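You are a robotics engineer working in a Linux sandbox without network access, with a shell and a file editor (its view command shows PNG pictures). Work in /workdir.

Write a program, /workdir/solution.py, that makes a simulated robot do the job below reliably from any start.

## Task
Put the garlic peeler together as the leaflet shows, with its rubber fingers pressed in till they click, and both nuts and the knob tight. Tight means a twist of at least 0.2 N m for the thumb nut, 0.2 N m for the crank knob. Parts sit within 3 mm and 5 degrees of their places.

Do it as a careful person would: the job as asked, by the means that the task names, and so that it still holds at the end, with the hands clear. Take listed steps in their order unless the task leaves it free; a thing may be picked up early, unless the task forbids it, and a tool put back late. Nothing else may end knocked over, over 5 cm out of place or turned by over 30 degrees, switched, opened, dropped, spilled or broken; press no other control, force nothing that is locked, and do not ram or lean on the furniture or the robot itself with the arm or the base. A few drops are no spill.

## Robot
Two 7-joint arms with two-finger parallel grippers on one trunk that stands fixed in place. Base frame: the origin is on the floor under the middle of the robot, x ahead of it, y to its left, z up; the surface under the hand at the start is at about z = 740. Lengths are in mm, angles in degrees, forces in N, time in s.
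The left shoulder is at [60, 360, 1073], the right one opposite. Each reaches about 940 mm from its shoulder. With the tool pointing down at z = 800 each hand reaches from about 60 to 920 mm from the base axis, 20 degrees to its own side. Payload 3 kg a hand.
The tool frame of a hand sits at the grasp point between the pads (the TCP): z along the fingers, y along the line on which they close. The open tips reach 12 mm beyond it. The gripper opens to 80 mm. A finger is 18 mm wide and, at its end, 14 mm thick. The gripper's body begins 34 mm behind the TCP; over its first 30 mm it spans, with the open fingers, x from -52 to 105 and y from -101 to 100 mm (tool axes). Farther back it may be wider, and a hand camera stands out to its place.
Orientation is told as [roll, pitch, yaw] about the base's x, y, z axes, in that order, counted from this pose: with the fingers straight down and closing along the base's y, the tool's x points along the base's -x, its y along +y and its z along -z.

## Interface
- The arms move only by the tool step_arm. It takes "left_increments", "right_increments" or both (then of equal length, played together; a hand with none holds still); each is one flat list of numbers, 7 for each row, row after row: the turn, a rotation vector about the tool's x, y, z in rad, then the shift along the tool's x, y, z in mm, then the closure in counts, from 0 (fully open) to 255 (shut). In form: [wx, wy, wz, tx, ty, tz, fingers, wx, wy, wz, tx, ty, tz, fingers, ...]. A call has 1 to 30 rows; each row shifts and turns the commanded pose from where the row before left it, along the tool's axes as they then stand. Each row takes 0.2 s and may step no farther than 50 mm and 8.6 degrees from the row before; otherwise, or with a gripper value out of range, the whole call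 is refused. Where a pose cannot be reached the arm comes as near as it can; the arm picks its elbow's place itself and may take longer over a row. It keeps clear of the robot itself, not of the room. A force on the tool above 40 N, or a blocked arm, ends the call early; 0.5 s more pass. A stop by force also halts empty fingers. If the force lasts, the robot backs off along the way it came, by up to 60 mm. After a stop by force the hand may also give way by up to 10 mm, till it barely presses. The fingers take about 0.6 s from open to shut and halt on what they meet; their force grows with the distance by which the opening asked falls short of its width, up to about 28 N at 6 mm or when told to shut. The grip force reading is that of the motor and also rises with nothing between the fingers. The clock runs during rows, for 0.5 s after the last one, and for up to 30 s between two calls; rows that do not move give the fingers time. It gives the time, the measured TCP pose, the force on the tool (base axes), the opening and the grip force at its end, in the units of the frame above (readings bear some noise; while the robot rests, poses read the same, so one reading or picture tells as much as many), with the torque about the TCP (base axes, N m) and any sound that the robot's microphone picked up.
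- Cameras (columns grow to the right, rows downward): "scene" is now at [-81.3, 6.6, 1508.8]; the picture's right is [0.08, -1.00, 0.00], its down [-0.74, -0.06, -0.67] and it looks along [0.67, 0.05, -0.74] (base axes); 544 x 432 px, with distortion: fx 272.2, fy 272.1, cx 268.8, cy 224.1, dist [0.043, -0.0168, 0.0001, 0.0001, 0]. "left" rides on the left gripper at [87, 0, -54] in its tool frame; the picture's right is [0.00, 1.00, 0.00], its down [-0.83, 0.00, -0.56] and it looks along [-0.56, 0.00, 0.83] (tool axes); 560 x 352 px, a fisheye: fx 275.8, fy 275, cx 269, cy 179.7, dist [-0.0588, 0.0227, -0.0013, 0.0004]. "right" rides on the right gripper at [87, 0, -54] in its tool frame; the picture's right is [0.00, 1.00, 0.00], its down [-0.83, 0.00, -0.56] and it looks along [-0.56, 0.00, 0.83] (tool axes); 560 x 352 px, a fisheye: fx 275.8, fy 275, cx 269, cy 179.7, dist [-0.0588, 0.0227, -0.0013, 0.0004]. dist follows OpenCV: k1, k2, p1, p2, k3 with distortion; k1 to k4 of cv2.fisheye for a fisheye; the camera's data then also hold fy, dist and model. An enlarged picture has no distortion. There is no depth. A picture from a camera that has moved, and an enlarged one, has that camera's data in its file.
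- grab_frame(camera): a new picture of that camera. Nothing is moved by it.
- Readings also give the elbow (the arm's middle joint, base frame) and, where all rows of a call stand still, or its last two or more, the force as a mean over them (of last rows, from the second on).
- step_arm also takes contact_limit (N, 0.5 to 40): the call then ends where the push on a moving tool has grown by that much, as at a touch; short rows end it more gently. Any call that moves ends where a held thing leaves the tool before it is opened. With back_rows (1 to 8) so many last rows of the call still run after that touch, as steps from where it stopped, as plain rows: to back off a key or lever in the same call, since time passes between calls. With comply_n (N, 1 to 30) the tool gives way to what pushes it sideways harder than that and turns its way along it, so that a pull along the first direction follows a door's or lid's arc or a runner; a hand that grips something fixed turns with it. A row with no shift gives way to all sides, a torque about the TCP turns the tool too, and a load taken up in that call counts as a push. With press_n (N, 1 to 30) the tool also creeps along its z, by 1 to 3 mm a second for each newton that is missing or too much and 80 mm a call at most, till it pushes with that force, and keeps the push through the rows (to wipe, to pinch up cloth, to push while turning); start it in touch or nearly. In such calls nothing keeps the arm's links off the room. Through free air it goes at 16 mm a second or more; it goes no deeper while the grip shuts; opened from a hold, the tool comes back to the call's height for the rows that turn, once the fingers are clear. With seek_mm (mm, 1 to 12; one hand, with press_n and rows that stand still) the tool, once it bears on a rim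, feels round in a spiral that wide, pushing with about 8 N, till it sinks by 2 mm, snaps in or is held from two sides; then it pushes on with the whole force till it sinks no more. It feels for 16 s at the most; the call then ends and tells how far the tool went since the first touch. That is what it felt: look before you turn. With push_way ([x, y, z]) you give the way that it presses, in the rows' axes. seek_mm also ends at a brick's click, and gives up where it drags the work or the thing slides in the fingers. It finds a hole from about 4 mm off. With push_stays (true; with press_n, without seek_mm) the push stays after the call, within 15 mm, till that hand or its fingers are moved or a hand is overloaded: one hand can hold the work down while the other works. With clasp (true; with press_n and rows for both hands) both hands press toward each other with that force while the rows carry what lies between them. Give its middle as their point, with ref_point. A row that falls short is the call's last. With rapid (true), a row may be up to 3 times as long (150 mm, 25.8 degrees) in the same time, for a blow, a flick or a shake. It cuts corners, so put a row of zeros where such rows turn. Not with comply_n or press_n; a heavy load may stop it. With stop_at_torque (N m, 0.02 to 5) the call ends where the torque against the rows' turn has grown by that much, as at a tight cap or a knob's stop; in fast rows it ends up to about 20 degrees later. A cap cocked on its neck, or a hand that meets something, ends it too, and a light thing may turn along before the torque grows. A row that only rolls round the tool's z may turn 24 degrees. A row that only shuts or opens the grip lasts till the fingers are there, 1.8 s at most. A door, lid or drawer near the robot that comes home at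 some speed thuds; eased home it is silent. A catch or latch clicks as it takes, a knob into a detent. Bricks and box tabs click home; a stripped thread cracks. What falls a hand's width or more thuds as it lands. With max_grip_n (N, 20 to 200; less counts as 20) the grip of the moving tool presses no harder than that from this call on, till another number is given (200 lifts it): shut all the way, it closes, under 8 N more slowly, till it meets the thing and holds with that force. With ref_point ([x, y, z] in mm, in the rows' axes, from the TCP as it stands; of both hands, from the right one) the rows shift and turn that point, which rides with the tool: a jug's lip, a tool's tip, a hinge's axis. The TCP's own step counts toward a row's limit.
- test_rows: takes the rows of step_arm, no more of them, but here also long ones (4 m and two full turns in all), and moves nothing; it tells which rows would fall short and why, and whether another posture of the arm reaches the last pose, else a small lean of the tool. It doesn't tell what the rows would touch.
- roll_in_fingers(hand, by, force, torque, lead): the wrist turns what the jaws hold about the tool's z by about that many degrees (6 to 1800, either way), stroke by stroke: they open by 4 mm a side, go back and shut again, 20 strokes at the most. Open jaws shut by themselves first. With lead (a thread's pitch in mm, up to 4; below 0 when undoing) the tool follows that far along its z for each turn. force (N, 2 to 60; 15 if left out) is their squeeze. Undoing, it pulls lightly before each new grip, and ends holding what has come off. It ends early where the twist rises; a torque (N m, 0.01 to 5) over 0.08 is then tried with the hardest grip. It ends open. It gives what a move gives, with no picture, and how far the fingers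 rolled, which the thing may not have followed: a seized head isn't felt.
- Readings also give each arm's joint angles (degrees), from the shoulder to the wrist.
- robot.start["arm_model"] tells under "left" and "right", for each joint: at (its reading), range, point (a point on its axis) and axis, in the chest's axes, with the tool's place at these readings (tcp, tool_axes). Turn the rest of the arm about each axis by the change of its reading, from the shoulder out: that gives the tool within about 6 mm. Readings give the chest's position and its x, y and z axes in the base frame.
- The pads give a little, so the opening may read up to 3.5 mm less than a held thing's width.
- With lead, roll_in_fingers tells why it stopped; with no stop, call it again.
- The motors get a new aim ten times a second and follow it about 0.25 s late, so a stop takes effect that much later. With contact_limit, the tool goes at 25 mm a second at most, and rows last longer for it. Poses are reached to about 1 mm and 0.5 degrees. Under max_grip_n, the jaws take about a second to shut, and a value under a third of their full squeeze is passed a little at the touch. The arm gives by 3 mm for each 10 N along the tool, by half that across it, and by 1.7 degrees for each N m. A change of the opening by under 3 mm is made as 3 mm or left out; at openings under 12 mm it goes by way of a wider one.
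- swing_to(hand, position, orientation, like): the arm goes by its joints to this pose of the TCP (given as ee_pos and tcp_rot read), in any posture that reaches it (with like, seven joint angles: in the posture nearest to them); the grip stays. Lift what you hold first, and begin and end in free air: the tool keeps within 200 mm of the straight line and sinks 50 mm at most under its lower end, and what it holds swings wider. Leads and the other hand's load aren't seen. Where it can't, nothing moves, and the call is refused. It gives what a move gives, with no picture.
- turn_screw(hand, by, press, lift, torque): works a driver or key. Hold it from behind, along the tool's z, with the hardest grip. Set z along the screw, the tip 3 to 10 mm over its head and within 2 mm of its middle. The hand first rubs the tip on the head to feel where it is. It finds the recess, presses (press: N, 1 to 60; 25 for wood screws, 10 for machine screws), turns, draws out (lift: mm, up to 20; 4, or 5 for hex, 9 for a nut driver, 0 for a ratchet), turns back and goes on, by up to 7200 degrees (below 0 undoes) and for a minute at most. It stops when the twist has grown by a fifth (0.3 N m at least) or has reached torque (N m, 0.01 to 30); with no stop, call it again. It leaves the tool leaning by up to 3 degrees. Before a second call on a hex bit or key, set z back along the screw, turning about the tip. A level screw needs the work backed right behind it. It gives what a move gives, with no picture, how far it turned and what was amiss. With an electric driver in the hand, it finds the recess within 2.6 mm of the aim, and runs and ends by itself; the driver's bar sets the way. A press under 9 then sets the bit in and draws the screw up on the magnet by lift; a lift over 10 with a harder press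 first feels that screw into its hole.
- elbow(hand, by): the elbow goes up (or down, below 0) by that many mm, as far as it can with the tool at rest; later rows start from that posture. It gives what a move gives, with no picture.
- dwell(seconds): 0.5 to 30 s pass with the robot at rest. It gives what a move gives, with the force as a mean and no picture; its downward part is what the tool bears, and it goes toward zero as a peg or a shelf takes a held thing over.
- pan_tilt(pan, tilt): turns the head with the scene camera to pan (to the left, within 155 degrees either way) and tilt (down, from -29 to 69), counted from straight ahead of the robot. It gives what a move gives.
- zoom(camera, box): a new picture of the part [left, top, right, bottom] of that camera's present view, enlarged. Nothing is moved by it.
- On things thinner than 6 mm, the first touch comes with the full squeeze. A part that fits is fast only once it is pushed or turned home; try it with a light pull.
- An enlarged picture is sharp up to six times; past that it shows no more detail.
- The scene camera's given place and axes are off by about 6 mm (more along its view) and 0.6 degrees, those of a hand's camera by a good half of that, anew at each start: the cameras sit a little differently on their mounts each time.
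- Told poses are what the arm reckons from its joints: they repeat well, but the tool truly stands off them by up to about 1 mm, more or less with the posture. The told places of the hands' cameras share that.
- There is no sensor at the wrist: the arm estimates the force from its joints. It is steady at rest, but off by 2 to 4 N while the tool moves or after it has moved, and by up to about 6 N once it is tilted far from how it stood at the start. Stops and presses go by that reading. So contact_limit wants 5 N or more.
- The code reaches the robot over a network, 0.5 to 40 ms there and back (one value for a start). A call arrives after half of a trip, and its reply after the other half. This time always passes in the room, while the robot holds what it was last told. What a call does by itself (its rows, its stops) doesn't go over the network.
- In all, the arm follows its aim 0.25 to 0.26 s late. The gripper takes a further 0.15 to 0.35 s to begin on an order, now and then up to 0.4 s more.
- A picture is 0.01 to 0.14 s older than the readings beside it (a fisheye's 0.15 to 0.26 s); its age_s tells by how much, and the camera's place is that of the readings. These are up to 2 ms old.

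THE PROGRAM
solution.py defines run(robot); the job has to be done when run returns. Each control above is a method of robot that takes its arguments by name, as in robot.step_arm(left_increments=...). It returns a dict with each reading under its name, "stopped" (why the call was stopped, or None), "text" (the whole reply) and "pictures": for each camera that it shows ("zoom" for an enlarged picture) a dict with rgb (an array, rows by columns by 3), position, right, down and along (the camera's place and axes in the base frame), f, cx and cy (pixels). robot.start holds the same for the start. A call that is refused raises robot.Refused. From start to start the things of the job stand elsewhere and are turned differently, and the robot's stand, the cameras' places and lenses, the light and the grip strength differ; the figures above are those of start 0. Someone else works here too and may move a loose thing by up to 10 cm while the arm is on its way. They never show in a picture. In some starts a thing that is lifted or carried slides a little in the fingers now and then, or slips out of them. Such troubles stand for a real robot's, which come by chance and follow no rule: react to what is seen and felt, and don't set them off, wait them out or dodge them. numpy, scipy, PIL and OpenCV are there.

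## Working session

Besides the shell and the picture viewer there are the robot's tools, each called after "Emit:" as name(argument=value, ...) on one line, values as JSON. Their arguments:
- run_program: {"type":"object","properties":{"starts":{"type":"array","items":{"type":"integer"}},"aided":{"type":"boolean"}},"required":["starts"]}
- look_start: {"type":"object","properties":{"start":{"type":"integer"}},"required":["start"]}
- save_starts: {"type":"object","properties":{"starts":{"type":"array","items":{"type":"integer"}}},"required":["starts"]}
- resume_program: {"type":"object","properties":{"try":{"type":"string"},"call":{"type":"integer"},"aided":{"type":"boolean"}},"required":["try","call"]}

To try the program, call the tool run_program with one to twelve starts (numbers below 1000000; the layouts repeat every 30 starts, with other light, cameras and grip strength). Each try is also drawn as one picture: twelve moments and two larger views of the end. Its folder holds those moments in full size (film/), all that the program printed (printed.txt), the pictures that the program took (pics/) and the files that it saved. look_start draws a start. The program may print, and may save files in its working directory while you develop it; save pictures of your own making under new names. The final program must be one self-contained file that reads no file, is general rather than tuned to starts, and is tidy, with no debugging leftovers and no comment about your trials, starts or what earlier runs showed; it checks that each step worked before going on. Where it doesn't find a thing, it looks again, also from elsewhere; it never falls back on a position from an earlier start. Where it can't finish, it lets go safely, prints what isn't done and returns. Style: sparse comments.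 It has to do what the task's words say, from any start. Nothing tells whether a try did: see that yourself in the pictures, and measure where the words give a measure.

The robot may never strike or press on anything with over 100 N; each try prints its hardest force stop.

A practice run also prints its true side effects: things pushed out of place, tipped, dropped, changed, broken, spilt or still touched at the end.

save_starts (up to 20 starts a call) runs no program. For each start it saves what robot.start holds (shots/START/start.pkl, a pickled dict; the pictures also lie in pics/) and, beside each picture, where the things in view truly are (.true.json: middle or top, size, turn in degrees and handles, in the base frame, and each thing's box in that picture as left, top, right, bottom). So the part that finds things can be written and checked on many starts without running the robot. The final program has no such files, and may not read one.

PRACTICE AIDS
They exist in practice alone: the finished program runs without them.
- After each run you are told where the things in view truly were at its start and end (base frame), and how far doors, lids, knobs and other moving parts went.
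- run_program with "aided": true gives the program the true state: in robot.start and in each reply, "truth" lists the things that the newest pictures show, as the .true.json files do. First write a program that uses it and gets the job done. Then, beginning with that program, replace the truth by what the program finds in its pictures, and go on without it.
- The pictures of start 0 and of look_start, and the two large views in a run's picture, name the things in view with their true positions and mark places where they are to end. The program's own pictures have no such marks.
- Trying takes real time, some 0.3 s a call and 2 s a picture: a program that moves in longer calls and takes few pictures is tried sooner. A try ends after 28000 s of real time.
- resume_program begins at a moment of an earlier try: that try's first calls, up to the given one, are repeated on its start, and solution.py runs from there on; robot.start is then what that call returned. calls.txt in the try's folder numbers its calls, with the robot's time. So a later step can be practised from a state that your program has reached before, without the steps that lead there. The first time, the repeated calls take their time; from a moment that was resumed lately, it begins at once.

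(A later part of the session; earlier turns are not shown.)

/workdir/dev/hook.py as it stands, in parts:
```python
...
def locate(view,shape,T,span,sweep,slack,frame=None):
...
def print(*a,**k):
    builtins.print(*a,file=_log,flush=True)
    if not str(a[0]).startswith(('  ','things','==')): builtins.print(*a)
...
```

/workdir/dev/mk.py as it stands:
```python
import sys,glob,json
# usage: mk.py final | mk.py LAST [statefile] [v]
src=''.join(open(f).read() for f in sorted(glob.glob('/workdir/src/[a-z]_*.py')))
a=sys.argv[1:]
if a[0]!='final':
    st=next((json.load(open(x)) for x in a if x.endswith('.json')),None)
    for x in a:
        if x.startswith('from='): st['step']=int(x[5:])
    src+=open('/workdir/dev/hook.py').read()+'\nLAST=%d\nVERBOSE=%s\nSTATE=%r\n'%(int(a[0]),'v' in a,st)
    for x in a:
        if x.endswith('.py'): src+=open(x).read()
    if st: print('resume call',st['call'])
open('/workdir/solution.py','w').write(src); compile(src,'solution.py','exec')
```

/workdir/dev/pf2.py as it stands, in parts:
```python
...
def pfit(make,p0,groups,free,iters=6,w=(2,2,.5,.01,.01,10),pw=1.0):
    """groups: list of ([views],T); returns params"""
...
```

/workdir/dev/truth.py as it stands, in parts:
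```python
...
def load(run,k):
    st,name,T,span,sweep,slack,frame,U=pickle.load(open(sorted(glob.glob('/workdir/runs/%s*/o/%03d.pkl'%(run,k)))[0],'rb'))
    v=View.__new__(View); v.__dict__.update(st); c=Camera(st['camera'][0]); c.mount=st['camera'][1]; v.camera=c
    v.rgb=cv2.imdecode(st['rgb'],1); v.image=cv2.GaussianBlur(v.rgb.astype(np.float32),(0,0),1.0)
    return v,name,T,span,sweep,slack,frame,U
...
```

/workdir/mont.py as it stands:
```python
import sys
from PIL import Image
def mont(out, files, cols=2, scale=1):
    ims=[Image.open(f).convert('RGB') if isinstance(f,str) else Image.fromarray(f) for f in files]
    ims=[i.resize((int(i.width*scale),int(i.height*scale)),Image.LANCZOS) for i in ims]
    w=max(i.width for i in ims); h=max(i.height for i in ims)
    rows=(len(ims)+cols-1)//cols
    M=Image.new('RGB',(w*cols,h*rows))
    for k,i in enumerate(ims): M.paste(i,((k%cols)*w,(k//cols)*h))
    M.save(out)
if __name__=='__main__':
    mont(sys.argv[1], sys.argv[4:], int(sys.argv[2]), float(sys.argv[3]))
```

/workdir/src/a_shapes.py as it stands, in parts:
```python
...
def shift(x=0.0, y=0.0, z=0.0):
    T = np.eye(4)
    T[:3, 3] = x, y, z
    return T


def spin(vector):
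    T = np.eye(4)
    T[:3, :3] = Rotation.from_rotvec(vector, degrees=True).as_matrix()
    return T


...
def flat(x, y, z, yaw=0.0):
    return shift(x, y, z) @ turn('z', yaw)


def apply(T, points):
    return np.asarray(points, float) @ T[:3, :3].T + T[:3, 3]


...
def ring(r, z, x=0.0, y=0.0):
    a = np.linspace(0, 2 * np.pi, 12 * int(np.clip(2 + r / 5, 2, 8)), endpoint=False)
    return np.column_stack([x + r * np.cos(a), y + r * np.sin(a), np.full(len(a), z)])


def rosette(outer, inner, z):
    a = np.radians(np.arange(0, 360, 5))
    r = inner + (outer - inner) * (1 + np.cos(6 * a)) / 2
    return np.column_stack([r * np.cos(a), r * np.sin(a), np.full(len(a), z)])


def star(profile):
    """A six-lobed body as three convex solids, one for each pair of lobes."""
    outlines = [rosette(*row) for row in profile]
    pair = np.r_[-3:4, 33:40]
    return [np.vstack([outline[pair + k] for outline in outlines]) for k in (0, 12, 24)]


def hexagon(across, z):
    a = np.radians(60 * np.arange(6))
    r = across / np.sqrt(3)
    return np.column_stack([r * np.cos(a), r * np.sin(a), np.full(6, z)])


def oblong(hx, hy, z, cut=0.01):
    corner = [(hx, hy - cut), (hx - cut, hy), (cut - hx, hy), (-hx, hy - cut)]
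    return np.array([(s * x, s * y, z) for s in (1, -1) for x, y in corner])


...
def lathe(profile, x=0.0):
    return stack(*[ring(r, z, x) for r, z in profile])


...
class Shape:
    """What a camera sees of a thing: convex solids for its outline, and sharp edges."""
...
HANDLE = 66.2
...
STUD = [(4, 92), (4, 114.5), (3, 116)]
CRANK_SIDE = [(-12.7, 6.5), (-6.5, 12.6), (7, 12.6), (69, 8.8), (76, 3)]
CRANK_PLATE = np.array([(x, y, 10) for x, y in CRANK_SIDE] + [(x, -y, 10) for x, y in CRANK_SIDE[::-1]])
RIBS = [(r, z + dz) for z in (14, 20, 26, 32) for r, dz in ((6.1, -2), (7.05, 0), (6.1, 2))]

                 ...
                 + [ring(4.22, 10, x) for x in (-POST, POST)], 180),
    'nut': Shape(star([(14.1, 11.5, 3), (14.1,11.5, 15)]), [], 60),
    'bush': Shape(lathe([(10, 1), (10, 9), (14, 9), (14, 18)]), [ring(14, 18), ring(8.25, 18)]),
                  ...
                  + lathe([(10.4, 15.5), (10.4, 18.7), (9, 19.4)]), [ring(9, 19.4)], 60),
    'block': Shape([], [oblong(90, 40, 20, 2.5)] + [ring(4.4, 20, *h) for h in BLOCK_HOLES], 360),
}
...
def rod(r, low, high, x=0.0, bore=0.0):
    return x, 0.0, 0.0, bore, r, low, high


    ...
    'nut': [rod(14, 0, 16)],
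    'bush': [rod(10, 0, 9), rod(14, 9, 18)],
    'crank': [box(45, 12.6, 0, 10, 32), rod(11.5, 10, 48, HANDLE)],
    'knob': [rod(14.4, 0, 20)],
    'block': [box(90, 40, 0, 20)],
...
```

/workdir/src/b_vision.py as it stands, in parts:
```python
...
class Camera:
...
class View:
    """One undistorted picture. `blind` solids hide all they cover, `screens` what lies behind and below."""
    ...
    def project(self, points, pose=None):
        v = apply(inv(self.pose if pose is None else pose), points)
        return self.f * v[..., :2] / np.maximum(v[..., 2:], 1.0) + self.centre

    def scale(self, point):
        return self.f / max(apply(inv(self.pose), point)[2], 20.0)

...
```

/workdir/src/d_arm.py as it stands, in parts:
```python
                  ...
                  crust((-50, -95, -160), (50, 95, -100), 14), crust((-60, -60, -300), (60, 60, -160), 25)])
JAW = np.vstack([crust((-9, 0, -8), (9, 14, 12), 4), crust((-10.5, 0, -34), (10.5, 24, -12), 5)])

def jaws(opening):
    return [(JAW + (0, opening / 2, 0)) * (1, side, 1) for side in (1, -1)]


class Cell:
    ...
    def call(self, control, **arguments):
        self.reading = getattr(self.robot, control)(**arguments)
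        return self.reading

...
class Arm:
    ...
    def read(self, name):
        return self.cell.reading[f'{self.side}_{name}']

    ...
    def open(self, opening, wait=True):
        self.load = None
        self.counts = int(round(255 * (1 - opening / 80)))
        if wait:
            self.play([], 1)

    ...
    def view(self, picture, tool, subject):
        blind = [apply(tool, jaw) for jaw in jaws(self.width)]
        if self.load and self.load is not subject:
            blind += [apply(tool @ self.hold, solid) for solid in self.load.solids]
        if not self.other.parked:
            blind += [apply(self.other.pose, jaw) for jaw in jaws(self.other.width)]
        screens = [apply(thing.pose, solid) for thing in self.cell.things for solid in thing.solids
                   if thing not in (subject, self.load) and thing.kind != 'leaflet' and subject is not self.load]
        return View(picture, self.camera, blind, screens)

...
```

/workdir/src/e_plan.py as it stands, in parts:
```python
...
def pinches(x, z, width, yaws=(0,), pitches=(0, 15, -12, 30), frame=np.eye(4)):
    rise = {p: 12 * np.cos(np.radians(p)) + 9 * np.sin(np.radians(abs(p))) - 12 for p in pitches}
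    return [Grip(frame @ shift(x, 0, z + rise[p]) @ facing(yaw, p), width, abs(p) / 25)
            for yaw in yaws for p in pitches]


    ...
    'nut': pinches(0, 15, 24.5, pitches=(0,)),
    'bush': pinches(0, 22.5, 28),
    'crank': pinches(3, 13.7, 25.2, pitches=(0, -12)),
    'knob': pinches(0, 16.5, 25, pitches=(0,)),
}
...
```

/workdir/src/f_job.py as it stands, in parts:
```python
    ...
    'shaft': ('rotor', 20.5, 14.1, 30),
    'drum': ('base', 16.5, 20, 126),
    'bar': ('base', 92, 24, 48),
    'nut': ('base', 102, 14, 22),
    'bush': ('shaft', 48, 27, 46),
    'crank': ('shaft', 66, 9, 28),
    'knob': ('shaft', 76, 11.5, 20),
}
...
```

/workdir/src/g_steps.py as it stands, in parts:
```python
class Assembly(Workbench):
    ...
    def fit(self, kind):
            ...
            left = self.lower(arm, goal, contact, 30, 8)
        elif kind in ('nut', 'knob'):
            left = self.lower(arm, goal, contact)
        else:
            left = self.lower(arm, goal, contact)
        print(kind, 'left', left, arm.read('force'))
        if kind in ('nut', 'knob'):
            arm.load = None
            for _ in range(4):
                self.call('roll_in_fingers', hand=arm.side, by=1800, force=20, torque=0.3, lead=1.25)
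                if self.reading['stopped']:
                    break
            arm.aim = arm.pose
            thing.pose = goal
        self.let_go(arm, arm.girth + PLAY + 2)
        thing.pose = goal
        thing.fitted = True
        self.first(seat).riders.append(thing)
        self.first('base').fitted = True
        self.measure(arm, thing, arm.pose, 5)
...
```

View /workdir/v/a.png

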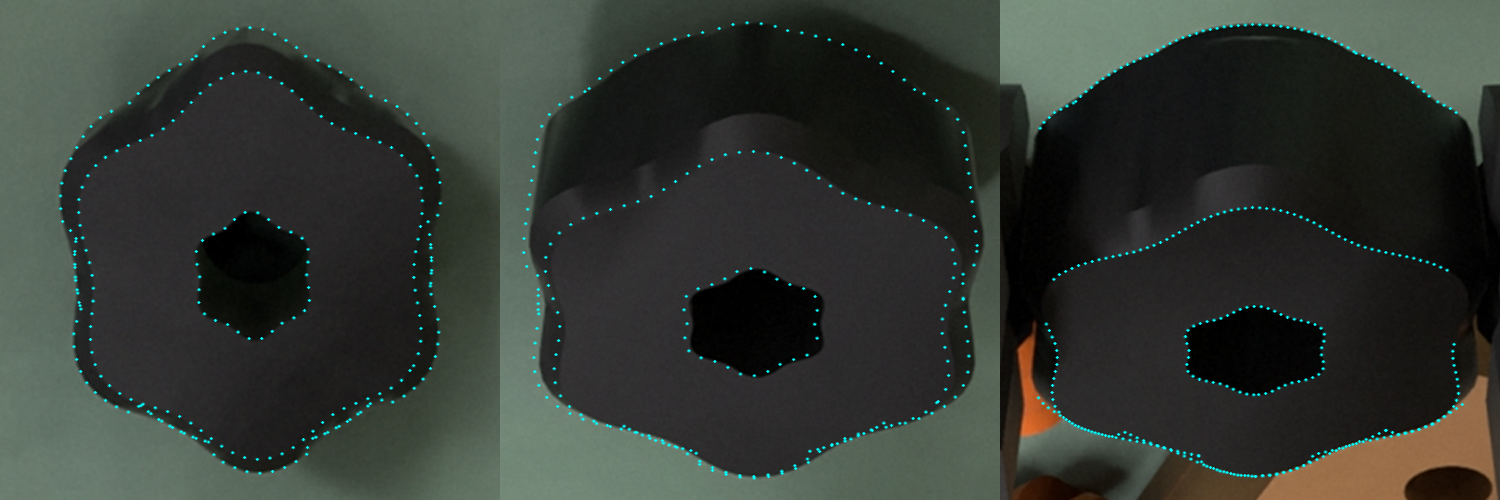

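```bash
cd /workdir; python - <<'E'
p='src/a_shapes.py'; s=open(p).read()
s=s.replace("Shape(star([(14.1, 11.5, 3), (14.1,11.5, 15)]), [], 60)","""Shape(star([(14.5, 12.4, 5.8), (14.5, 12.4, 14.8), (13, 11.2, 16)])
                 + lathe([(13, 4.4), (12.4, 14.8), (11.2, 16)]), [rosette(13, 11.2, 16), rosette(4.3, 3.75, 16)], 60)""")
open(p,'w').write(s)
p='src/d_arm.py'; s=open(p).read()
s=s.replace("        blind = [apply(tool, jaw) for jaw in jaws(self.width)]\n","        blind = [apply(tool, jaw) for jaw in jaws(self.width)] + [apply(tool @ self.eye, PALM_IN_VIEW)]\n")
s=s.replace("JAW = np","PALM_IN_VIEW = oblong(200, 100, 50) + (0, 126.5, 0)\nJAW = np")
open(p,'w').write(s)
p='src/e_plan.py'; s=open(p).read(); s=s.replace("24.5","25.6"); open(p,'w').write(s)
p='src/f_job.py'; s=open(p).read(); s=s.replace("'drum': ('base', 16.5, 20, 126)","'drum': ('base', 18.5, 18, 124)"); open(p,'w').write(s)
E
python dev/mk.py 12 runs/013_start0/state11.json v
```

```text
resume call 282
```

Emit:
resume_program(try="013_start0", call=282)

```text
start 0: the program ran to its end; ended at 668 s after 36 calls; force stops 0; side effects: none; picture: runs/014_start0/film.png
truly, at the start (base frame, mm): peeler base middle [712.0, 97.0, 798.0], turned -83.0 degrees; skin pan middle [811.0, 340.0, 751.0], turned -99.0 degrees; peeler rotor middle [472.0, 275.0, 757.0], turned -104.0 degrees; drive shaft middle [490.0, -247.0, 790.0], turned -90.0 degrees; peeling drum middle [667.0, -199.0, 776.0], turned -91.0 degrees; bearing bar middle [579.0, 18.0, 757.0], turned -83.0 degrees; brass bush middle [433.0, 160.0, 749.0], turned 70.0 degrees; peeler crank middle [467.0, 447.0, 764.0], turned -112.0 degrees; rubber finger middle [439.0, -323.0, 747.0], turned 146.0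 degrees; rubber finger middle [436.0, -175.0, 747.0], turned -114.0 degrees; rubber finger middle [417.0, -119.0, 747.0], turned -59.0 degrees; rubber finger middle [430.0, 75.0, 747.0], turned 100.0 degrees; rubber finger middle [468.0, -51.0, 747.0], turned -46.0 degrees; rubber finger middle [559.0, -151.0, 747.0], turned -143.0 degrees; thumb nut middle [413.0, -39.0, 748.0], turned 113.0 degrees; thumb nut middle [709.0, -78.0, 748.0], turned 127.0 degrees
truly, at the end (base frame, mm): peeler base middle [712.0, 97.0, 798.0], turned -83.0 degrees; skin pan middle [712.0, 97.0, 766.0], turned -87.0 degrees; peeler rotor middle [712.0, 97.0, 782.0], turned -85.0 degrees; drive shaft middle [712.0, 97.0, 830.0], turned -25.0 degrees; peeling drum middle [711.0, 97.0, 794.0], turned -164.0 degrees; bearing bar middle [579.0, 18.0, 757.0], turned -83.0 degrees; brass bush middle [433.0, 160.0, 749.0], turned 70.0 degrees; peeler crank middle [467.0, 447.0, 764.0], turned -112.0 degrees; rubber finger middle [439.0, -323.0, 747.0], turned 146.0 degrees; rubber finger middle [436.0, -175.0, 747.0], turned -114.0 degrees; rubber finger middle [417.0, -119.0, 747.0], turned -59.0 degrees; rubber finger middle [745.0, 120.0, 787.0], turned -106.0 degrees; rubber finger middle [749.0, 79.0, 788.0], turned -60.0 degrees; rubber finger middle [559.0, -151.0, 747.0], turned -143.0 degrees; thumb nut middle [723.0, -1.0, 850.0], turned 98.0 degrees; thumb nut middle [709.0, -78.0, 748.0], turned 127.0 degrees
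nut left 9.1253011536445 [-1.8, -1.4, 1.4]
```

```bash
cd /workdir; cut -c1-420 runs/014_start0/log.txt | grep -v "^  #[0-9]* t[0-9]*  [lr]  p.*w[0-9.]*  $" | head -70; head -3 runs/013_start0/calls.txt | cut -c1-200; sed -n '224,230p;262,268p;280,284p' runs/013_start0/calls.txt | cut -c1-150; echo; sed -n '224,230p;262,268p;280,284p' runs/014_start0/calls.txt | cut -c1-150
```

```text
== step 11 nut call 282 t 462 real 102
  #283 t468  l  p[432.5 -91.1 830.8] e[-1.6 1.2 1.9] F[-2 0 0] w37.4 [49 28 1 119 0 33 -18] 
  [1] l spot nut share 0.81 d[-1.2 -0.2  0.1] r[0.  0.  1.9] -> [412.2 -38.7 740.1] yaw -6.9 lean 0.0
  [2] l spot nut share 0.80 d[0.1 0.3 0. ] r[-0.  -0.  -0.1] -> [412.4 -38.4 740.2] yaw -67.0 lean 0.0
      both 0.65 d[-0.1 -0.3 -0.3] -> [412.3 -38.7 739.9] yaw -66.9 lean 0.0
  #292 t478  l {'contact_limit': 9} p[413.0 -38.9 754.2] e[0.8 -0.0 -0.7] F[-2 -1 -1] w37.4  
  [3] l check_hold nut share 0.87 d[-0.1  0.8 -0.2] r[ 0.1 -0.1  0.2] -> [412.5 -38.3 784.9] yaw -67.1 lean 0.3
  #298 t488  l  p[701.2 176.8 1071.9] e[-1.2 1.5 0.2] F[-1 -1 2] w26.9 [21 21 -6 90 2 69 -68] 
  [4] l spot base share 0.74 d[-0.7 -0.8  0. ] r[-0.   0.  -0.1] -> [711.1  96.4 739.4] yaw 97.0 lean 0.0
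  #300 t492  l  p[728.9 -61.1 923.6] e[-1.8 -0.3 1.1] F[-2 0 0] w26.9 [33 58 -2 49 2 73 -51] 
  [5] l spot stud share 0.84 d[-0.1  0.4 -0.6] r[0. 0. 0.] -> [723.   -0.5 738.8] yaw 97.0 lean 0.0
  [6] l check_hold nut share 0.93 d[ 0.1  0.  -0. ] r[-0.  0. -0.] -> [723.7  -0.3 861.8] yaw -83.4 lean 0.0
  #310 t503  l {'contact_limit': 9} p[722.4 -1.0 863.9] e[0.2 -0.7 11.1] F[-2 -1 1] w26.9  stopped in row 8 (left hand): the force on the tool changed by as much as was asked; the commanded pose now lies on the row's line as far along as the tool got
nut left 9.1253011536445 [-1.8, -1.4, 1.4]
  #311 t567 roll_in_fingers l {'hand': 'left' 'by': 1800 'force': 20 'torque': 0.3 'lead': 1.25} p[722.7 -1.0 861.8] e[0.3 0.0 -2.1] F[-3 1 1] w42.3 [6 57 34 70 -33 62 -190] fingers rolled: 1050.0 | strokes: 7
  #312 t628 roll_in_fingers l {'hand': 'left' 'by': 1800 'force': 20 'torque': 0.3 'lead': 1.25} p[722.8 -1.1 861.7] e[0.4 -0.1 -2.2] F[-2 -1 -1] w42.0 [5 58 36 70 -34 62 -190] fingers rolled: 900.0 | strokes: 6
  #313 t663 roll_in_fingers l {'hand': 'left' 'by': 1800 'force': 20 'torque': 0.3 'lead': 1.25} p[722.9 -1.5 861.3] e[0.5 -0.5 -2.6] F[-1 1 0] w42.3 [25 51 5 72 -4 56 -8] fingers rolled: 209.0 | strokes: 4 | stopped: the twist at the wrist rose to the torque asked for
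  [7] l spot nut share 0.76 d[-0.5 -0.1  1.6] r[0.  0.  1.1] -> [722.5  -0.6 842.3] yaw -81.9 lean 0.0
1 4.3 s step_arm
2 8.9 s step_arm
3 9.9 s pan_tilt
224 367.3 s step_arm
225 368.8 s step_arm
226 368.9 s zoom
227 373.1 s elbow
228 378.9 s step_arm
229 378.9 s zoom
230 382.2 s step_arm
262 438.6 s step_arm
263 439.7 s step_arm
264 440.8 s step_arm
265 443.0 s step_arm
266 444.6 s step_arm
267 445.5 s step_arm
268 447.1 s step_arm
280 465.2 s step_arm
281 467.4 s step_arm
282 467.5 s zoom
283 472.5 s step_arm
284 472.5 s zoom

224 367.3 s step_arm
225 368.8 s step_arm
226 368.9 s zoom
227 373.1 s elbow
228 378.9 s step_arm
229 378.9 s zoom
230 382.2 s step_arm
262 435.4 s step_arm
263 436.5 s step_arm
264 437.7 s step_arm
265 439.8 s step_arm
266 441.3 s step_arm
267 442.3 s step_arm
268 443.8 s step_arm
280 460.9 s step_arm
281 462.4 s step_arm
282 462.4 s zoom
283 467.6 s step_arm
284 467.6 s zoom
```

View /workdir/runs/014_start0/film.png

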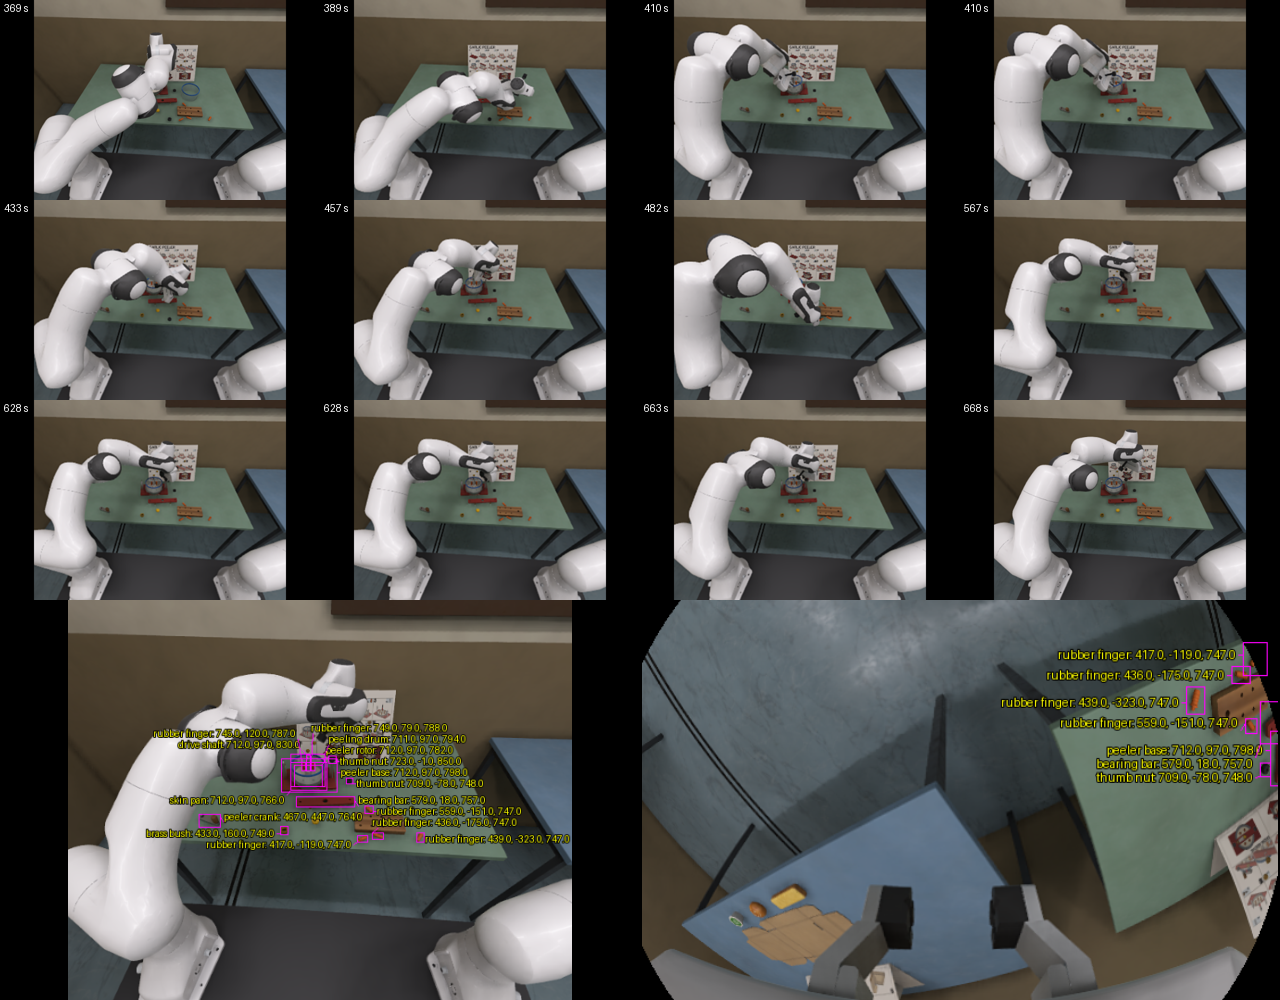

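```bash
cd /workdir; cat dev/pf.py | head -60; cat dev/tv.py | head -40; cat dev/e4.py | head -50
```

```text
exec(open('/workdir/dev/tv.py').read())
from scipy.spatial import cKDTree
P=pickle.load(open('/workdir/runs/005_start0/pics.pkl','rb'))
CAL=pickle.load(open('/workdir/dev/cal0.pkl','rb'))
cams={n:Camera(n) for n in ('left','right')}
for n in cams: cams[n].mount=shift(*CAL[n][:3])@spin(CAL[n][3:])
V=[View(p,cams[p['cam']]) for p in P]
TG=lambda t:[v for v,p in zip(V,P) if p['tag']==t]
def pfit(views,make,x0,sig,reaches=(2.5,1.5,.8,.5,.4)):
    x0=np.array(x0,float); x=x0.copy(); sig=np.array(sig,float)
    for r in reaches:
        E=[]
        for v in views:
            pts,uv,n=v.outline(*make(x),400); sc=v.scale(pts.mean(0))
            g,ok=v.edge_offsets(uv,n,max(2,r*sc)); E.append(((uv+g[:,None]*n)[ok],n[ok],sc))
        def res(x):
            out=[]
            for v,(e,n,sc) in zip(views,E):
                pts,uv,m=v.outline(*make(x),1500)
                dd=lambda n:np.c_[n[:,0]**2-n[:,1]**2,2*n[:,0]*n[:,1]]*4
                k=cKDTree(np.c_[uv,dd(m)]).query(np.c_[e,dd(n)])[1]
                out.append(((e-uv[k])*m[k]).sum(1)*np.sign((m[k]*n).sum(1))/sc)
            return np.concatenate(out+[(x-x0)/sig*.1])
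        for it in range(3):
            r0=res(x); J=np.array([(res(x+d)-r0)/.05 for d in np.eye(len(x))*.05]).T
            w=1/(1+(r0/(r/3))**2); w[-len(x):]=1
            x=x-np.linalg.solve((J.T*w)@J+1e-3*np.eye(len(x)),(J.T*w)@r0)
    print(x.round(2),'med mm %.3f'%np.median(abs(res(x))))
    return x
def pfit2(views,make,x0,sig,reaches=(1.5,1,.6,.4,.3),vs=.6):
    n0=len(x0); x0=np.r_[x0,np.zeros(3*len(views))]; x=x0.copy(); sig=np.r_[sig,[vs]*3*len(views)]
    def mk(x,i): s,T=make(x[:n0]); return s,shift(*x[n0+3*i:n0+3*i+3])@T
    for r in reaches:
        E=[]
        for i,v in enumerate(views):
            pts,uv,n=v.outline(*mk(x,i),300); sc=v.scale(pts.mean(0))
            g,ok=v.edge_offsets(uv,n,max(2,r*sc)); E.append(((uv+g[:,None]*n)[ok],n[ok],sc))
        dd=lambda n:np.c_[n[:,0]**2-n[:,1]**2,2*n[:,0]*n[:,1]]*4
        def one(x,i):
            e,n,sc=E[i]; pts,uv,m=views[i].outline(*mk(x,i),500)
            k=cKDTree(np.c_[uv,dd(m)]).query(np.c_[e,dd(n)])[1]
            return ((e-uv[k])*m[k]).sum(1)*np.sign((m[k]*n).sum(1))/sc
        res=lambda x:np.concatenate([one(x,i) for i in range(len(views))]+[(x-x0)/sig*.4])
        for it in range(2):
            r0=res(x); J=np.clip(np.array([(res(x+d)-r0)/.05 for d in np.eye(len(x))*.05]).T,-4,4)
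            w=1/(1+(r0/(r/3))**2); w[-len(x):]=1
            x=x-np.linalg.solve((J.T*w)@J+1e-3*np.eye(len(x)),(J.T*w)@r0)
    print(x[:n0].round(2),'|',x[n0:].round(1),'med mm %.3f'%np.median(abs(res(x))))
    return [draw(v,*mk(x,i)) for i,v in enumerate(views)]
import sys,pickle,time; sys.path[:0]=['/workdir']
from mont import mont
for f in ('a_shapes','b_vision','c_survey'): exec(open(f'/workdir/src/{f}.py').read())
np.set_printoptions(suppress=True,linewidth=150,precision=2)
def draw(v,shape,T,gain=1.4):
    im=np.clip(v.rgb*gain,0,255).astype(np.uint8).copy()
    for u in v.outline(shape,T,200)[1]: cv2.circle(im,(int(u[0]*8),int(u[1]*8)),8,(0,255,255),-1,cv2.LINE_AA,3)
    return im
def desc(T): return '%s yaw %.1f lean %.1f'%(T[:3,3].round(2),bearing(T[:,0]),lean(T))
def run(robot):
    x=X(robot); L='left';Rr='right'
    r=robot.test_rows(left_increments=[0,0,0,-600,0,0,0]); print(r)
    r=robot.test_rows(left_increments=[0,0,0,-50,0,0,0,0,0,3,0,0,0,0]); print(r)
    r=robot.test_rows(left_increments=[0,0,0,-50,0,0,0,0,0,-3,0,0,0,0]); print(r)
    x.go(L,[250,720,1100],ori(30)); x.go(Rr,[250,-720,1100],ori(-30))
    for pan,t in ((70,40),(-70,40),(4,50)):
        robot.pan_tilt(pan=pan,tilt=t); x.snap('scene')
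    x.go(Rr,[468,-51,900],ori(-46),g=165)
    c=np.array([468,-51,753.5])-9*np.array([np.cos(np.radians(-46)),np.sin(np.radians(-46)),0])
    x.go(Rr,c+[0,0,40],ori(-46)); x.go(Rr,c,ori(-46),contact_limit=8)
    x.g[Rr]=255; r=x.step(Rr,[0,0,0,0,0,0,255]); print(r['right_grip_width'],r['right_gripper_force'],r['t'])
    x.go(Rr,c+[0,0,140],ori(-46)); look(x,Rr,x.pose(Rr)[0],30,'a')
    H=np.array([470,30,890.])
    x.go(Rr,H,ori(90,-45)); print(x.last['right_joint angles'])
    RA=ori(90,-45); RB=ori(-90,-45)
    T=H+RA@[-23,0,6.5]
    x.go(L,T-RB@[0,0,150],RB,g=165); x.go(L,T-RB@[0,0,40],RB); look(x,L,T,45,'b');  x.snap('scene',[210,170,330,270])
    r=x.go(L,T,RB,contact_limit=8); print(r['text']); look(x,L,T,35,'b'); x.snap('scene',[210,170,330,270])
    x.g[L]=255; r=x.step(L,[0,0,0,0,0,0,255]); print(r['left_grip_width'],r['left_force'],r['right_force'],r['right_grip_width'])
    x.g[Rr]=165; r=x.step(Rr,[0,0,0,0,0,0,165]);print(r['left_grip_width'],r['left_force'],r['right_force'],r['right_grip_width'])
    x.go(Rr,H+RA@[0,0,-50],RA); look(x,L,T+RB@[0,0,15],30,'b'); look(x,Rr,T+RB@[0,0,15],30,'b')
    x.save()
```

```bash
cd /workdir; cat > /tmp/f2.py <<'E'
exec(open('/workdir/dev/pf2.py').read())
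P=pickle.load(open('/workdir/runs/005_start0/pics.pkl','rb'))
CAL=pickle.load(open('/workdir/dev/cal0.pkl','rb'))
cams={n:Camera(n) for n in ('left','right')}
for n in cams: cams[n].mount=shift(*CAL[n][:3])@spin(CAL[n][3:])
TG=lambda t:[View(p,cams[p['cam']]) for p in P if p['tag']==t]
if __name__=='__main__' and len(sys.argv)==1:
  print(sorted({p['tag'] for p in P}))
  ims=[]
  for t,T in (('knob',flat(485,50,740,-156)),('bush',flat(433,160,740)),('crank',None)):
    for v in TG(t)[:3]:
        if T is None: im=cv2.resize(v.rgb,(500,500))
        else:
            c=v.project(apply(T,(0,0,10))[None])[0]; h=20*v.scale(T[:3,3]); M=np.array([[250/h,0,250-c[0]*250/h],[0,250/h,250-c[1]*250/h]])
            im=cv2.warpAffine(v.rgb,M,(500,500),flags=cv2.INTER_CUBIC)
        ims.append(np.clip(im*1.4,0,255).astype(np.uint8))
  while len(ims)%3: ims.append(ims[0]*0)
  cv2.imwrite('/workdir/v/a.png',cv2.resize(np.vstack([np.hstack(ims[i:i+3]) for i in range(0,len(ims),3)])[...,::-1],None,fx=.8,fy=.8))
E
python /tmp/f2.py
```

```text
['bar', 'barmid', 'base', 'block', 'bush', 'crank', 'drum', 'finger', 'hub', 'knob', 'nut', 'pan', 'pin', 'post', 'rotor', 'shaft', 'shafttop']
```

View /workdir/v/a.png

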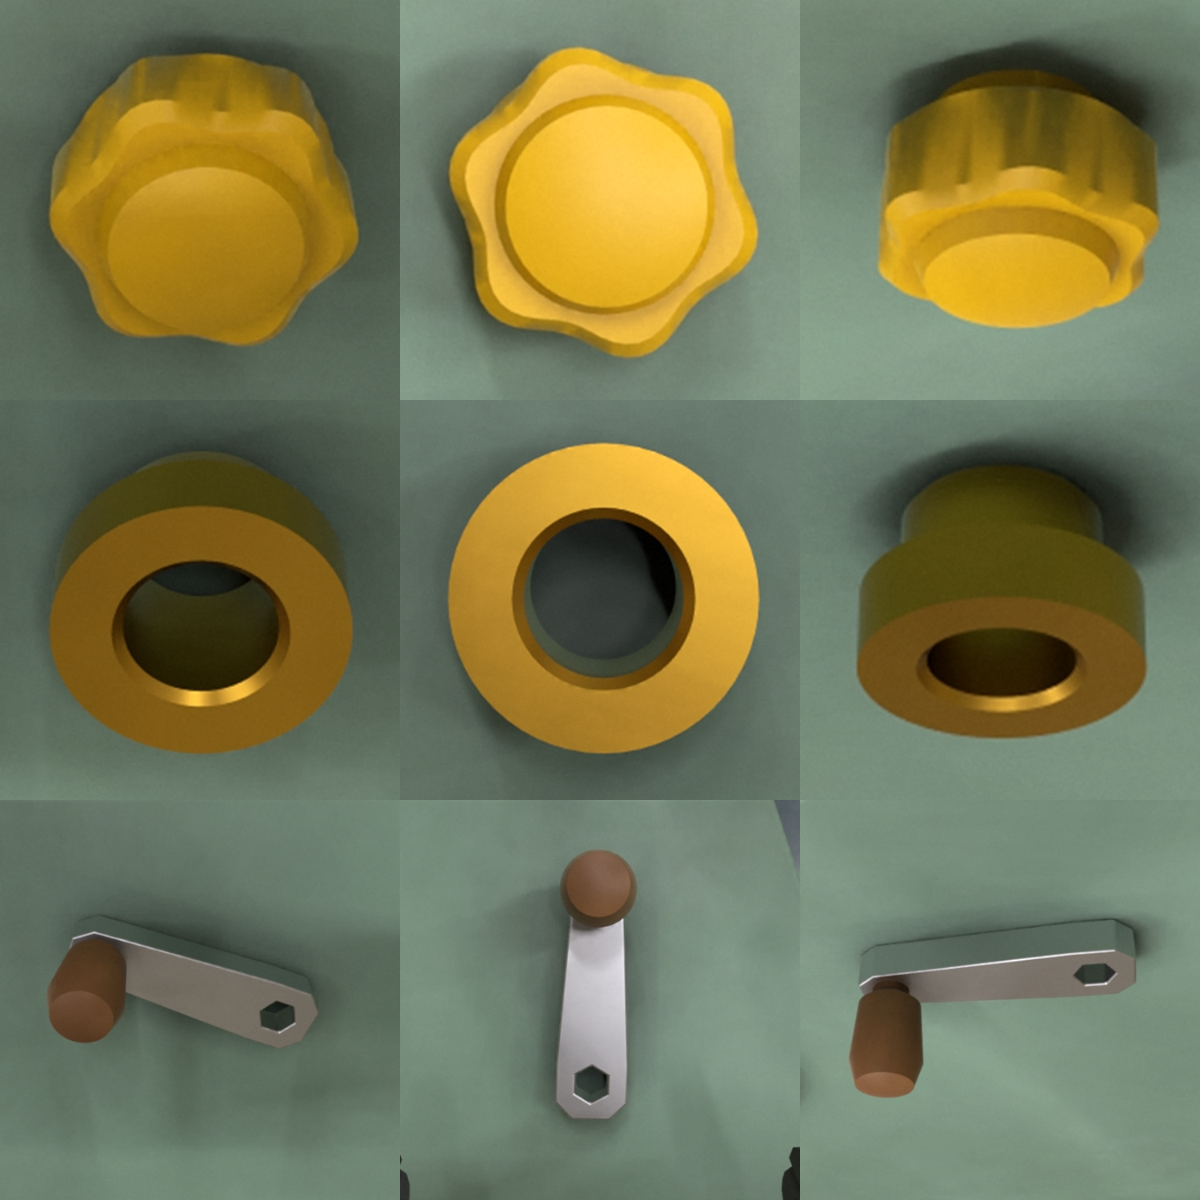

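```bash
cd /workdir; cat > /tmp/f3.py <<'E'
import sys; sys.argv.append('x'); exec(open('/tmp/f2.py').read())
def make(p):
    R,r,z0,z1,Rt,rt,rc,zc,H,r1,z2,r2,z3=p
    return Shape(star([(R,r,z0),(R,r,z1),(Rt,rt,H)])+lathe([(rc,zc),(r,z1),(rt,H)])+lathe([(r1,H),(r1,z2),(r2,z3)]),[rosette(Rt,rt,H),ring(r2,z3)],60)
def G(t,sh,T): return [([v],locate(v,sh,T,3,10,(3,3,.3,.01,.01,5))[0]) for v in TG(t)]
p=[14.5,12.4,5.8,14.8,13,11.2,13,4.4,16,10.2,17,9.2,19]
pfit(make,p,G('knob',make(p),flat(484.5,50,740,-156)),[1]*8+[0]+[1]*4,w=(1,1,.3,.01,.01,10),iters=6); a=cv2.imread('v/a.png')[:500]
def make(p):
    r0,z0,z1,r1,H,rb=p
    return Shape(lathe([(r0,z0),(r0,z1),(r1,z1),(r1,H)]),[ring(r1,H),ring(rb,H)])
p=[10,1,9,14,18,8.25]
pfit(make,p,G('bush',make(p),flat(432.5,160,740)),[1,1,1,1,0,1],w=(1,1,.3,.01,.01,.01),iters=6); b=cv2.imread('v/a.png')[:500]
def make(p):
    x0,y0,x1,y1,x2,y2,x3,y3,x4,y4,af,hx,r0,z0,r1,z1,r2,z2=p
    S=[(x0,y0),(x1,y1),(x2,y2),(x3,y3),(x4,y4)]; pl=np.array([(x,y,10) for x,y in S]+[(x,-y,10) for x,y in S[::-1]])
    return Shape(lathe([(r0,z0),(r1,z1),(r2,z2)],hx),[pl,hexagon(af,10),ring(r2,z2,hx)],360)
p=list(np.ravel(CRANK_SIDE))+[12.2,HANDLE,9.9,16,11.5,36.2,9,44.3]
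T=flat(467,447,740,-112)@shift(-32)
pfit(make,p,G('crank',make(p),T),np.ones(18),w=(1,1,.3,.01,.01,3),iters=6); c=cv2.imread('v/a.png')[:500]
cv2.imwrite('v/a.png',cv2.resize(np.vstack([a,b,c]),None,fx=.8,fy=.8))
E
time python /tmp/f3.py
```

```text
params [14.5  12.64  5.87 14.55 13.08 11.27 13.08  4.38 16.   10.27 17.39  9.08 18.5 ] inl 0.94
[485.06  50.25 740.35] yaw -155.8 lean 0.0
[485.02  49.87 740.4 ] yaw -156.1 lean 0.0
[486.78  50.87 740.12] yaw -155.5 lean 0.0
params [ 9.52  0.64 10.   14.   18.    8.27] inl 0.99
[431.55 160.05 739.77] yaw -10.7 lean 0.0
[432.56 159.43 740.02] yaw -10.3 lean 0.0
[432.49 160.46 740.26] yaw -6.1 lean 0.0
params [-12.89   6.75  -6.88  12.86   6.93  12.87  68.61   8.97  76.04   2.85  11.94  66.24   9.93  16.09  11.55  36.02   9.07  44.38] inl 0.84
[479.98 476.06 740.21] yaw -111.6 lean 0.0
[480.24 475.7  740.2 ] yaw -111.7 lean 0.0
[480.39 476.86 740.66] yaw -111.1 lean 0.0
real	0m19.610s
user	0m30.272s
sys	0m0.211s
```

View /workdir/v/a.png

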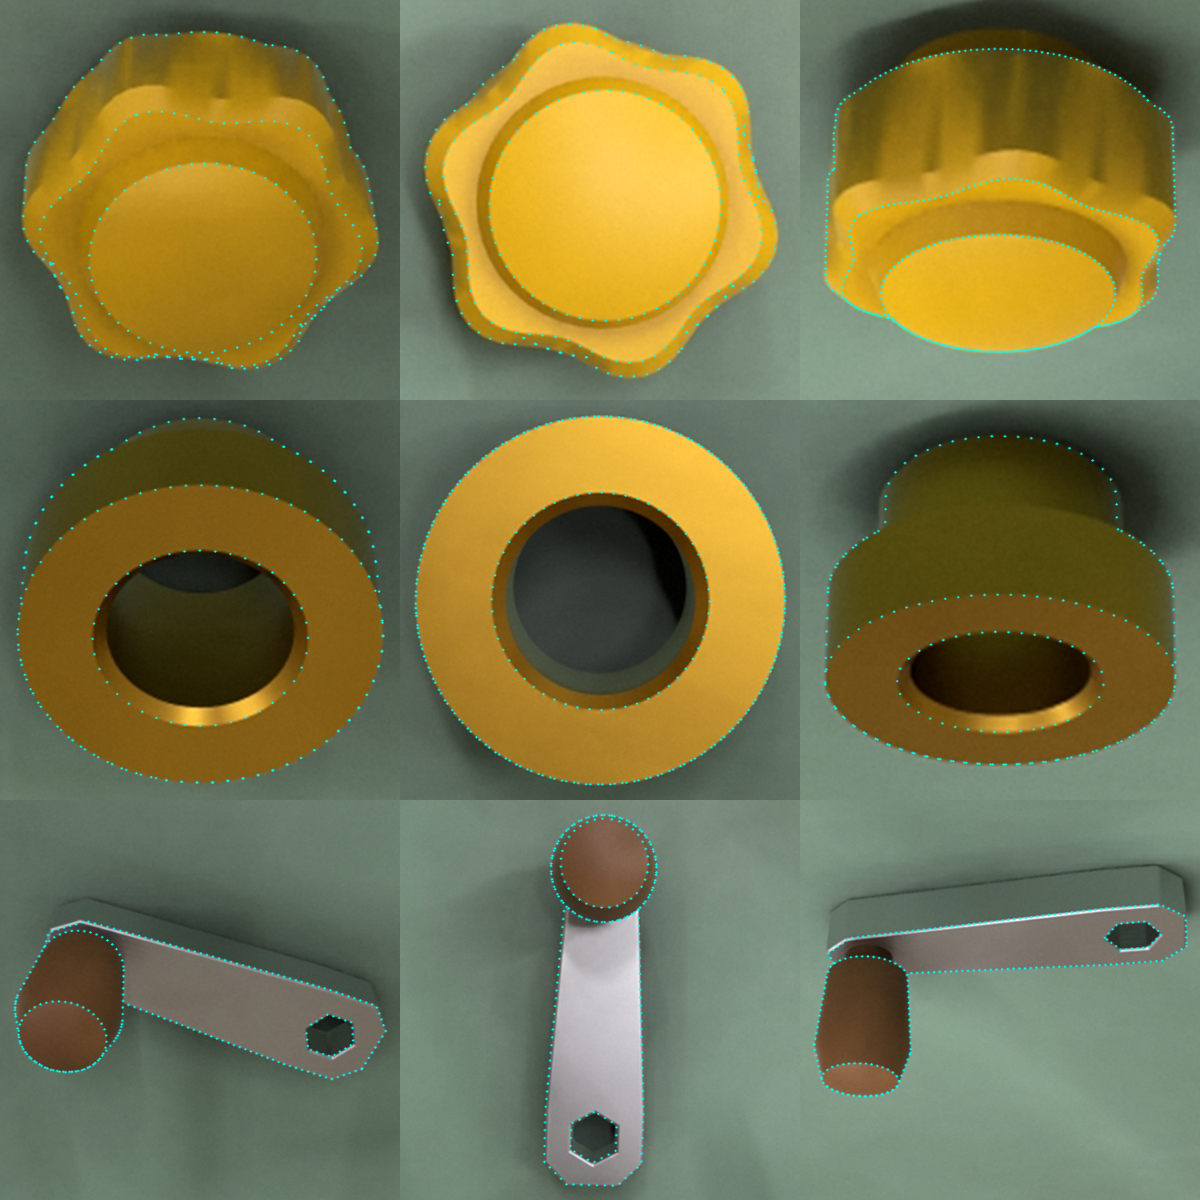

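```bash
cd /workdir; python - <<'E'
p='src/a_shapes.py'; s=open(p).read()
a=s.index("    'nut': Shape("); b=s.index("    'block': Shape(")
s=s[:a]+"""    'nut': Shape(LOBED, [rosette(13, 11.2, 16), rosette(4.3, 3.75, 16)], 60),
    'bush': Shape(lathe([(9.3, 0.5), (10, 1.5), (10, 10), (14, 10), (14, 18)]), [ring(14, 18), ring(8.27, 18)]),
    'crank': Shape(lathe([(9.9, 16), (11.5, 36), (9, 44.4)], HANDLE),
                   [CRANK_PLATE, hexagon(12, 10), ring(9, 44.4, HANDLE)], 360),
    'knob': Shape(LOBED + lathe([(10.3, 16), (10.3, 17.4), (9.1, 18.5)]), [rosette(13, 11.2, 16), ring(9.1, 18.5)], 60),
"""+s[b:]
s=s.replace("RIBS = [","LOBED = star([(14.5, 12.5, 5.8), (14.5, 12.5, 14.7), (13, 11.2, 16)]) + lathe([(13, 4.4), (12.5, 14.7), (11.2, 16)])\nRIBS = [")
s=s.replace("[(-12.7, 6.5), (-6.5, 12.6), (7, 12.6), (69, 8.8), (76, 3)]","[(-12.9, 6.8), (-6.9, 12.9), (6.9, 12.9), (68.6, 9), (76, 2.9)]")
s=s.replace("'bush': [rod(10, 0, 9), rod(14, 9, 18)]","'bush': [rod(10, 0, 10), rod(14, 10, 18)]").replace("'knob': [rod(14.4, 0, 20)]","'knob': [rod(14, 0, 19)]")
open(p,'w').write(s)
p='src/e_plan.py'; s=open(p).read(); s=s.replace("'nut': pinches(0, 15, 25.6,","'nut': pinches(0, 14, 27,").replace("'knob': pinches(0, 16.5, 25,","'knob': pinches(0, 14, 27,").replace("pinches(0, 22.5, 28)","pinches(0, 22, 28)"); open(p,'w').write(s)
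p='src/f_job.py'; s=open(p).read(); s=s.replace("'bush': ('shaft', 48, 27, 46)","'bush': ('shaft', 46.5, 28, 48)").replace("'crank': ('shaft', 66, 9, 28)","'crank': ('shaft', 64.5, 11, 30)").replace("'knob': ('shaft', 76, 11.5, 20)","'knob': ('shaft', 74.5, 13, 22)"); open(p,'w').write(s)
p='src/g_steps.py'; s=open(p).read()
s=s.replace("""            for _ in range(4):
                self.call('roll_in_fingers', hand=arm.side, by=1800, force=20, torque=0.3, lead=1.25)
                if self.reading['stopped']:""","""            for _ in range(4):
                self.call('roll_in_fingers', hand=arm.side, by=900, force=20, torque=0.35, lead=1.5)
                print(self.reading['text'][-250:], arm.read('moment'), arm.read('tcp_rot'))
                if self.reading['stopped']:""")
open(p,'w').write(s)
E
python dev/mk.py 16 runs/011_start0/state09.json v
```

```text
resume call 226
```

Emit:
resume_program(try="011_start0", call=226)

```text
start 0: the program ran to its end; ended at 427 s after 31 calls; force stops 0; side effects: none; picture: runs/015_start0/film.png
truly, at the start (base frame, mm): peeler base middle [712.0, 97.0, 798.0], turned -83.0 degrees; skin pan middle [811.0, 340.0, 751.0], turned -99.0 degrees; peeler rotor middle [472.0, 275.0, 757.0], turned -104.0 degrees; drive shaft middle [490.0, -247.0, 790.0], turned -90.0 degrees; peeling drum middle [667.0, -199.0, 776.0], turned -91.0 degrees; bearing bar middle [579.0, 18.0, 757.0], turned -83.0 degrees; brass bush middle [433.0, 160.0, 749.0], turned 70.0 degrees; peeler crank middle [467.0, 447.0, 764.0], turned -112.0 degrees; rubber finger middle [439.0, -323.0, 747.0], turned 146.0 degrees; rubber finger middle [436.0, -175.0, 747.0], turned -114.0 degrees; rubber finger middle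 [417.0, -119.0, 747.0], turned -59.0 degrees; rubber finger middle [430.0, 75.0, 747.0], turned 100.0 degrees; rubber finger middle [468.0, -51.0, 747.0], turned -46.0 degrees; rubber finger middle [559.0, -151.0, 747.0], turned -143.0 degrees; thumb nut middle [413.0, -39.0, 748.0], turned 113.0 degrees; thumb nut middle [709.0, -78.0, 748.0], turned 127.0 degrees
truly, at the end (base frame, mm): peeler base middle [712.0, 97.0, 798.0], turned -83.0 degrees; skin pan middle [712.0, 97.0, 766.0], turned -87.0 degrees; peeler rotor middle [712.0, 97.0, 782.0], turned -84.0 degrees; drive shaft middle [712.0, 97.0, 830.0], turned -24.0 degrees; peeling drum middle [713.0, 97.0, 794.0], turned -165.0 degrees; bearing bar middle [579.0, 18.0, 757.0], turned -83.0 degrees; brass bush middle [433.0, 160.0, 749.0], turned 70.0 degrees; peeler crank middle [467.0, 447.0, 764.0], turned -112.0 degrees; rubber finger middle [439.0, -323.0, 747.0], turned 146.0 degrees; rubber finger middle [436.0, -175.0, 747.0], turned -114.0 degrees; rubber finger middle [417.0, -119.0, 747.0], turned -59.0 degrees; rubber finger middle [745.0, 121.0, 787.0], turned -105.0 degrees; rubber finger middle [749.0, 81.0, 788.0], turned -58.0 degrees; rubber finger middle [559.0, -151.0, 747.0], turned -143.0 degrees; thumb nut middle [413.0, -39.0, 748.0], turned 113.0 degrees; thumb nut middle [709.0, -78.0, 748.0], turned 127.0 degrees
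drum left 4.843058044898726 [-3.2, 0.9, 1.0]
Traceback (most recent call last):
  File "solution.py", line 1437, in run
    job.fit(STEPS[i])
    ~~~~~~~^^^^^^^^^^
  File "solution.py", line 1318, in fit
    arm, goal = self.fetch(kind)
                ~~~~~~~~~~^^^^^^
  File "solution.py", line 1272, in fetch
    self.set_aside(thing, lambda: self.planner(thing))
    ~~~~~~~~~~~~~~^^^^^^^^^^^^^^^^^^^^^^^^^^^^^^^^^^^^
  File "solution.py", line 1215, in set_aside
    raise Trouble(f'the {thing.kind} is out of reach')
<run_path>.Trouble: the bar is out of reach
```

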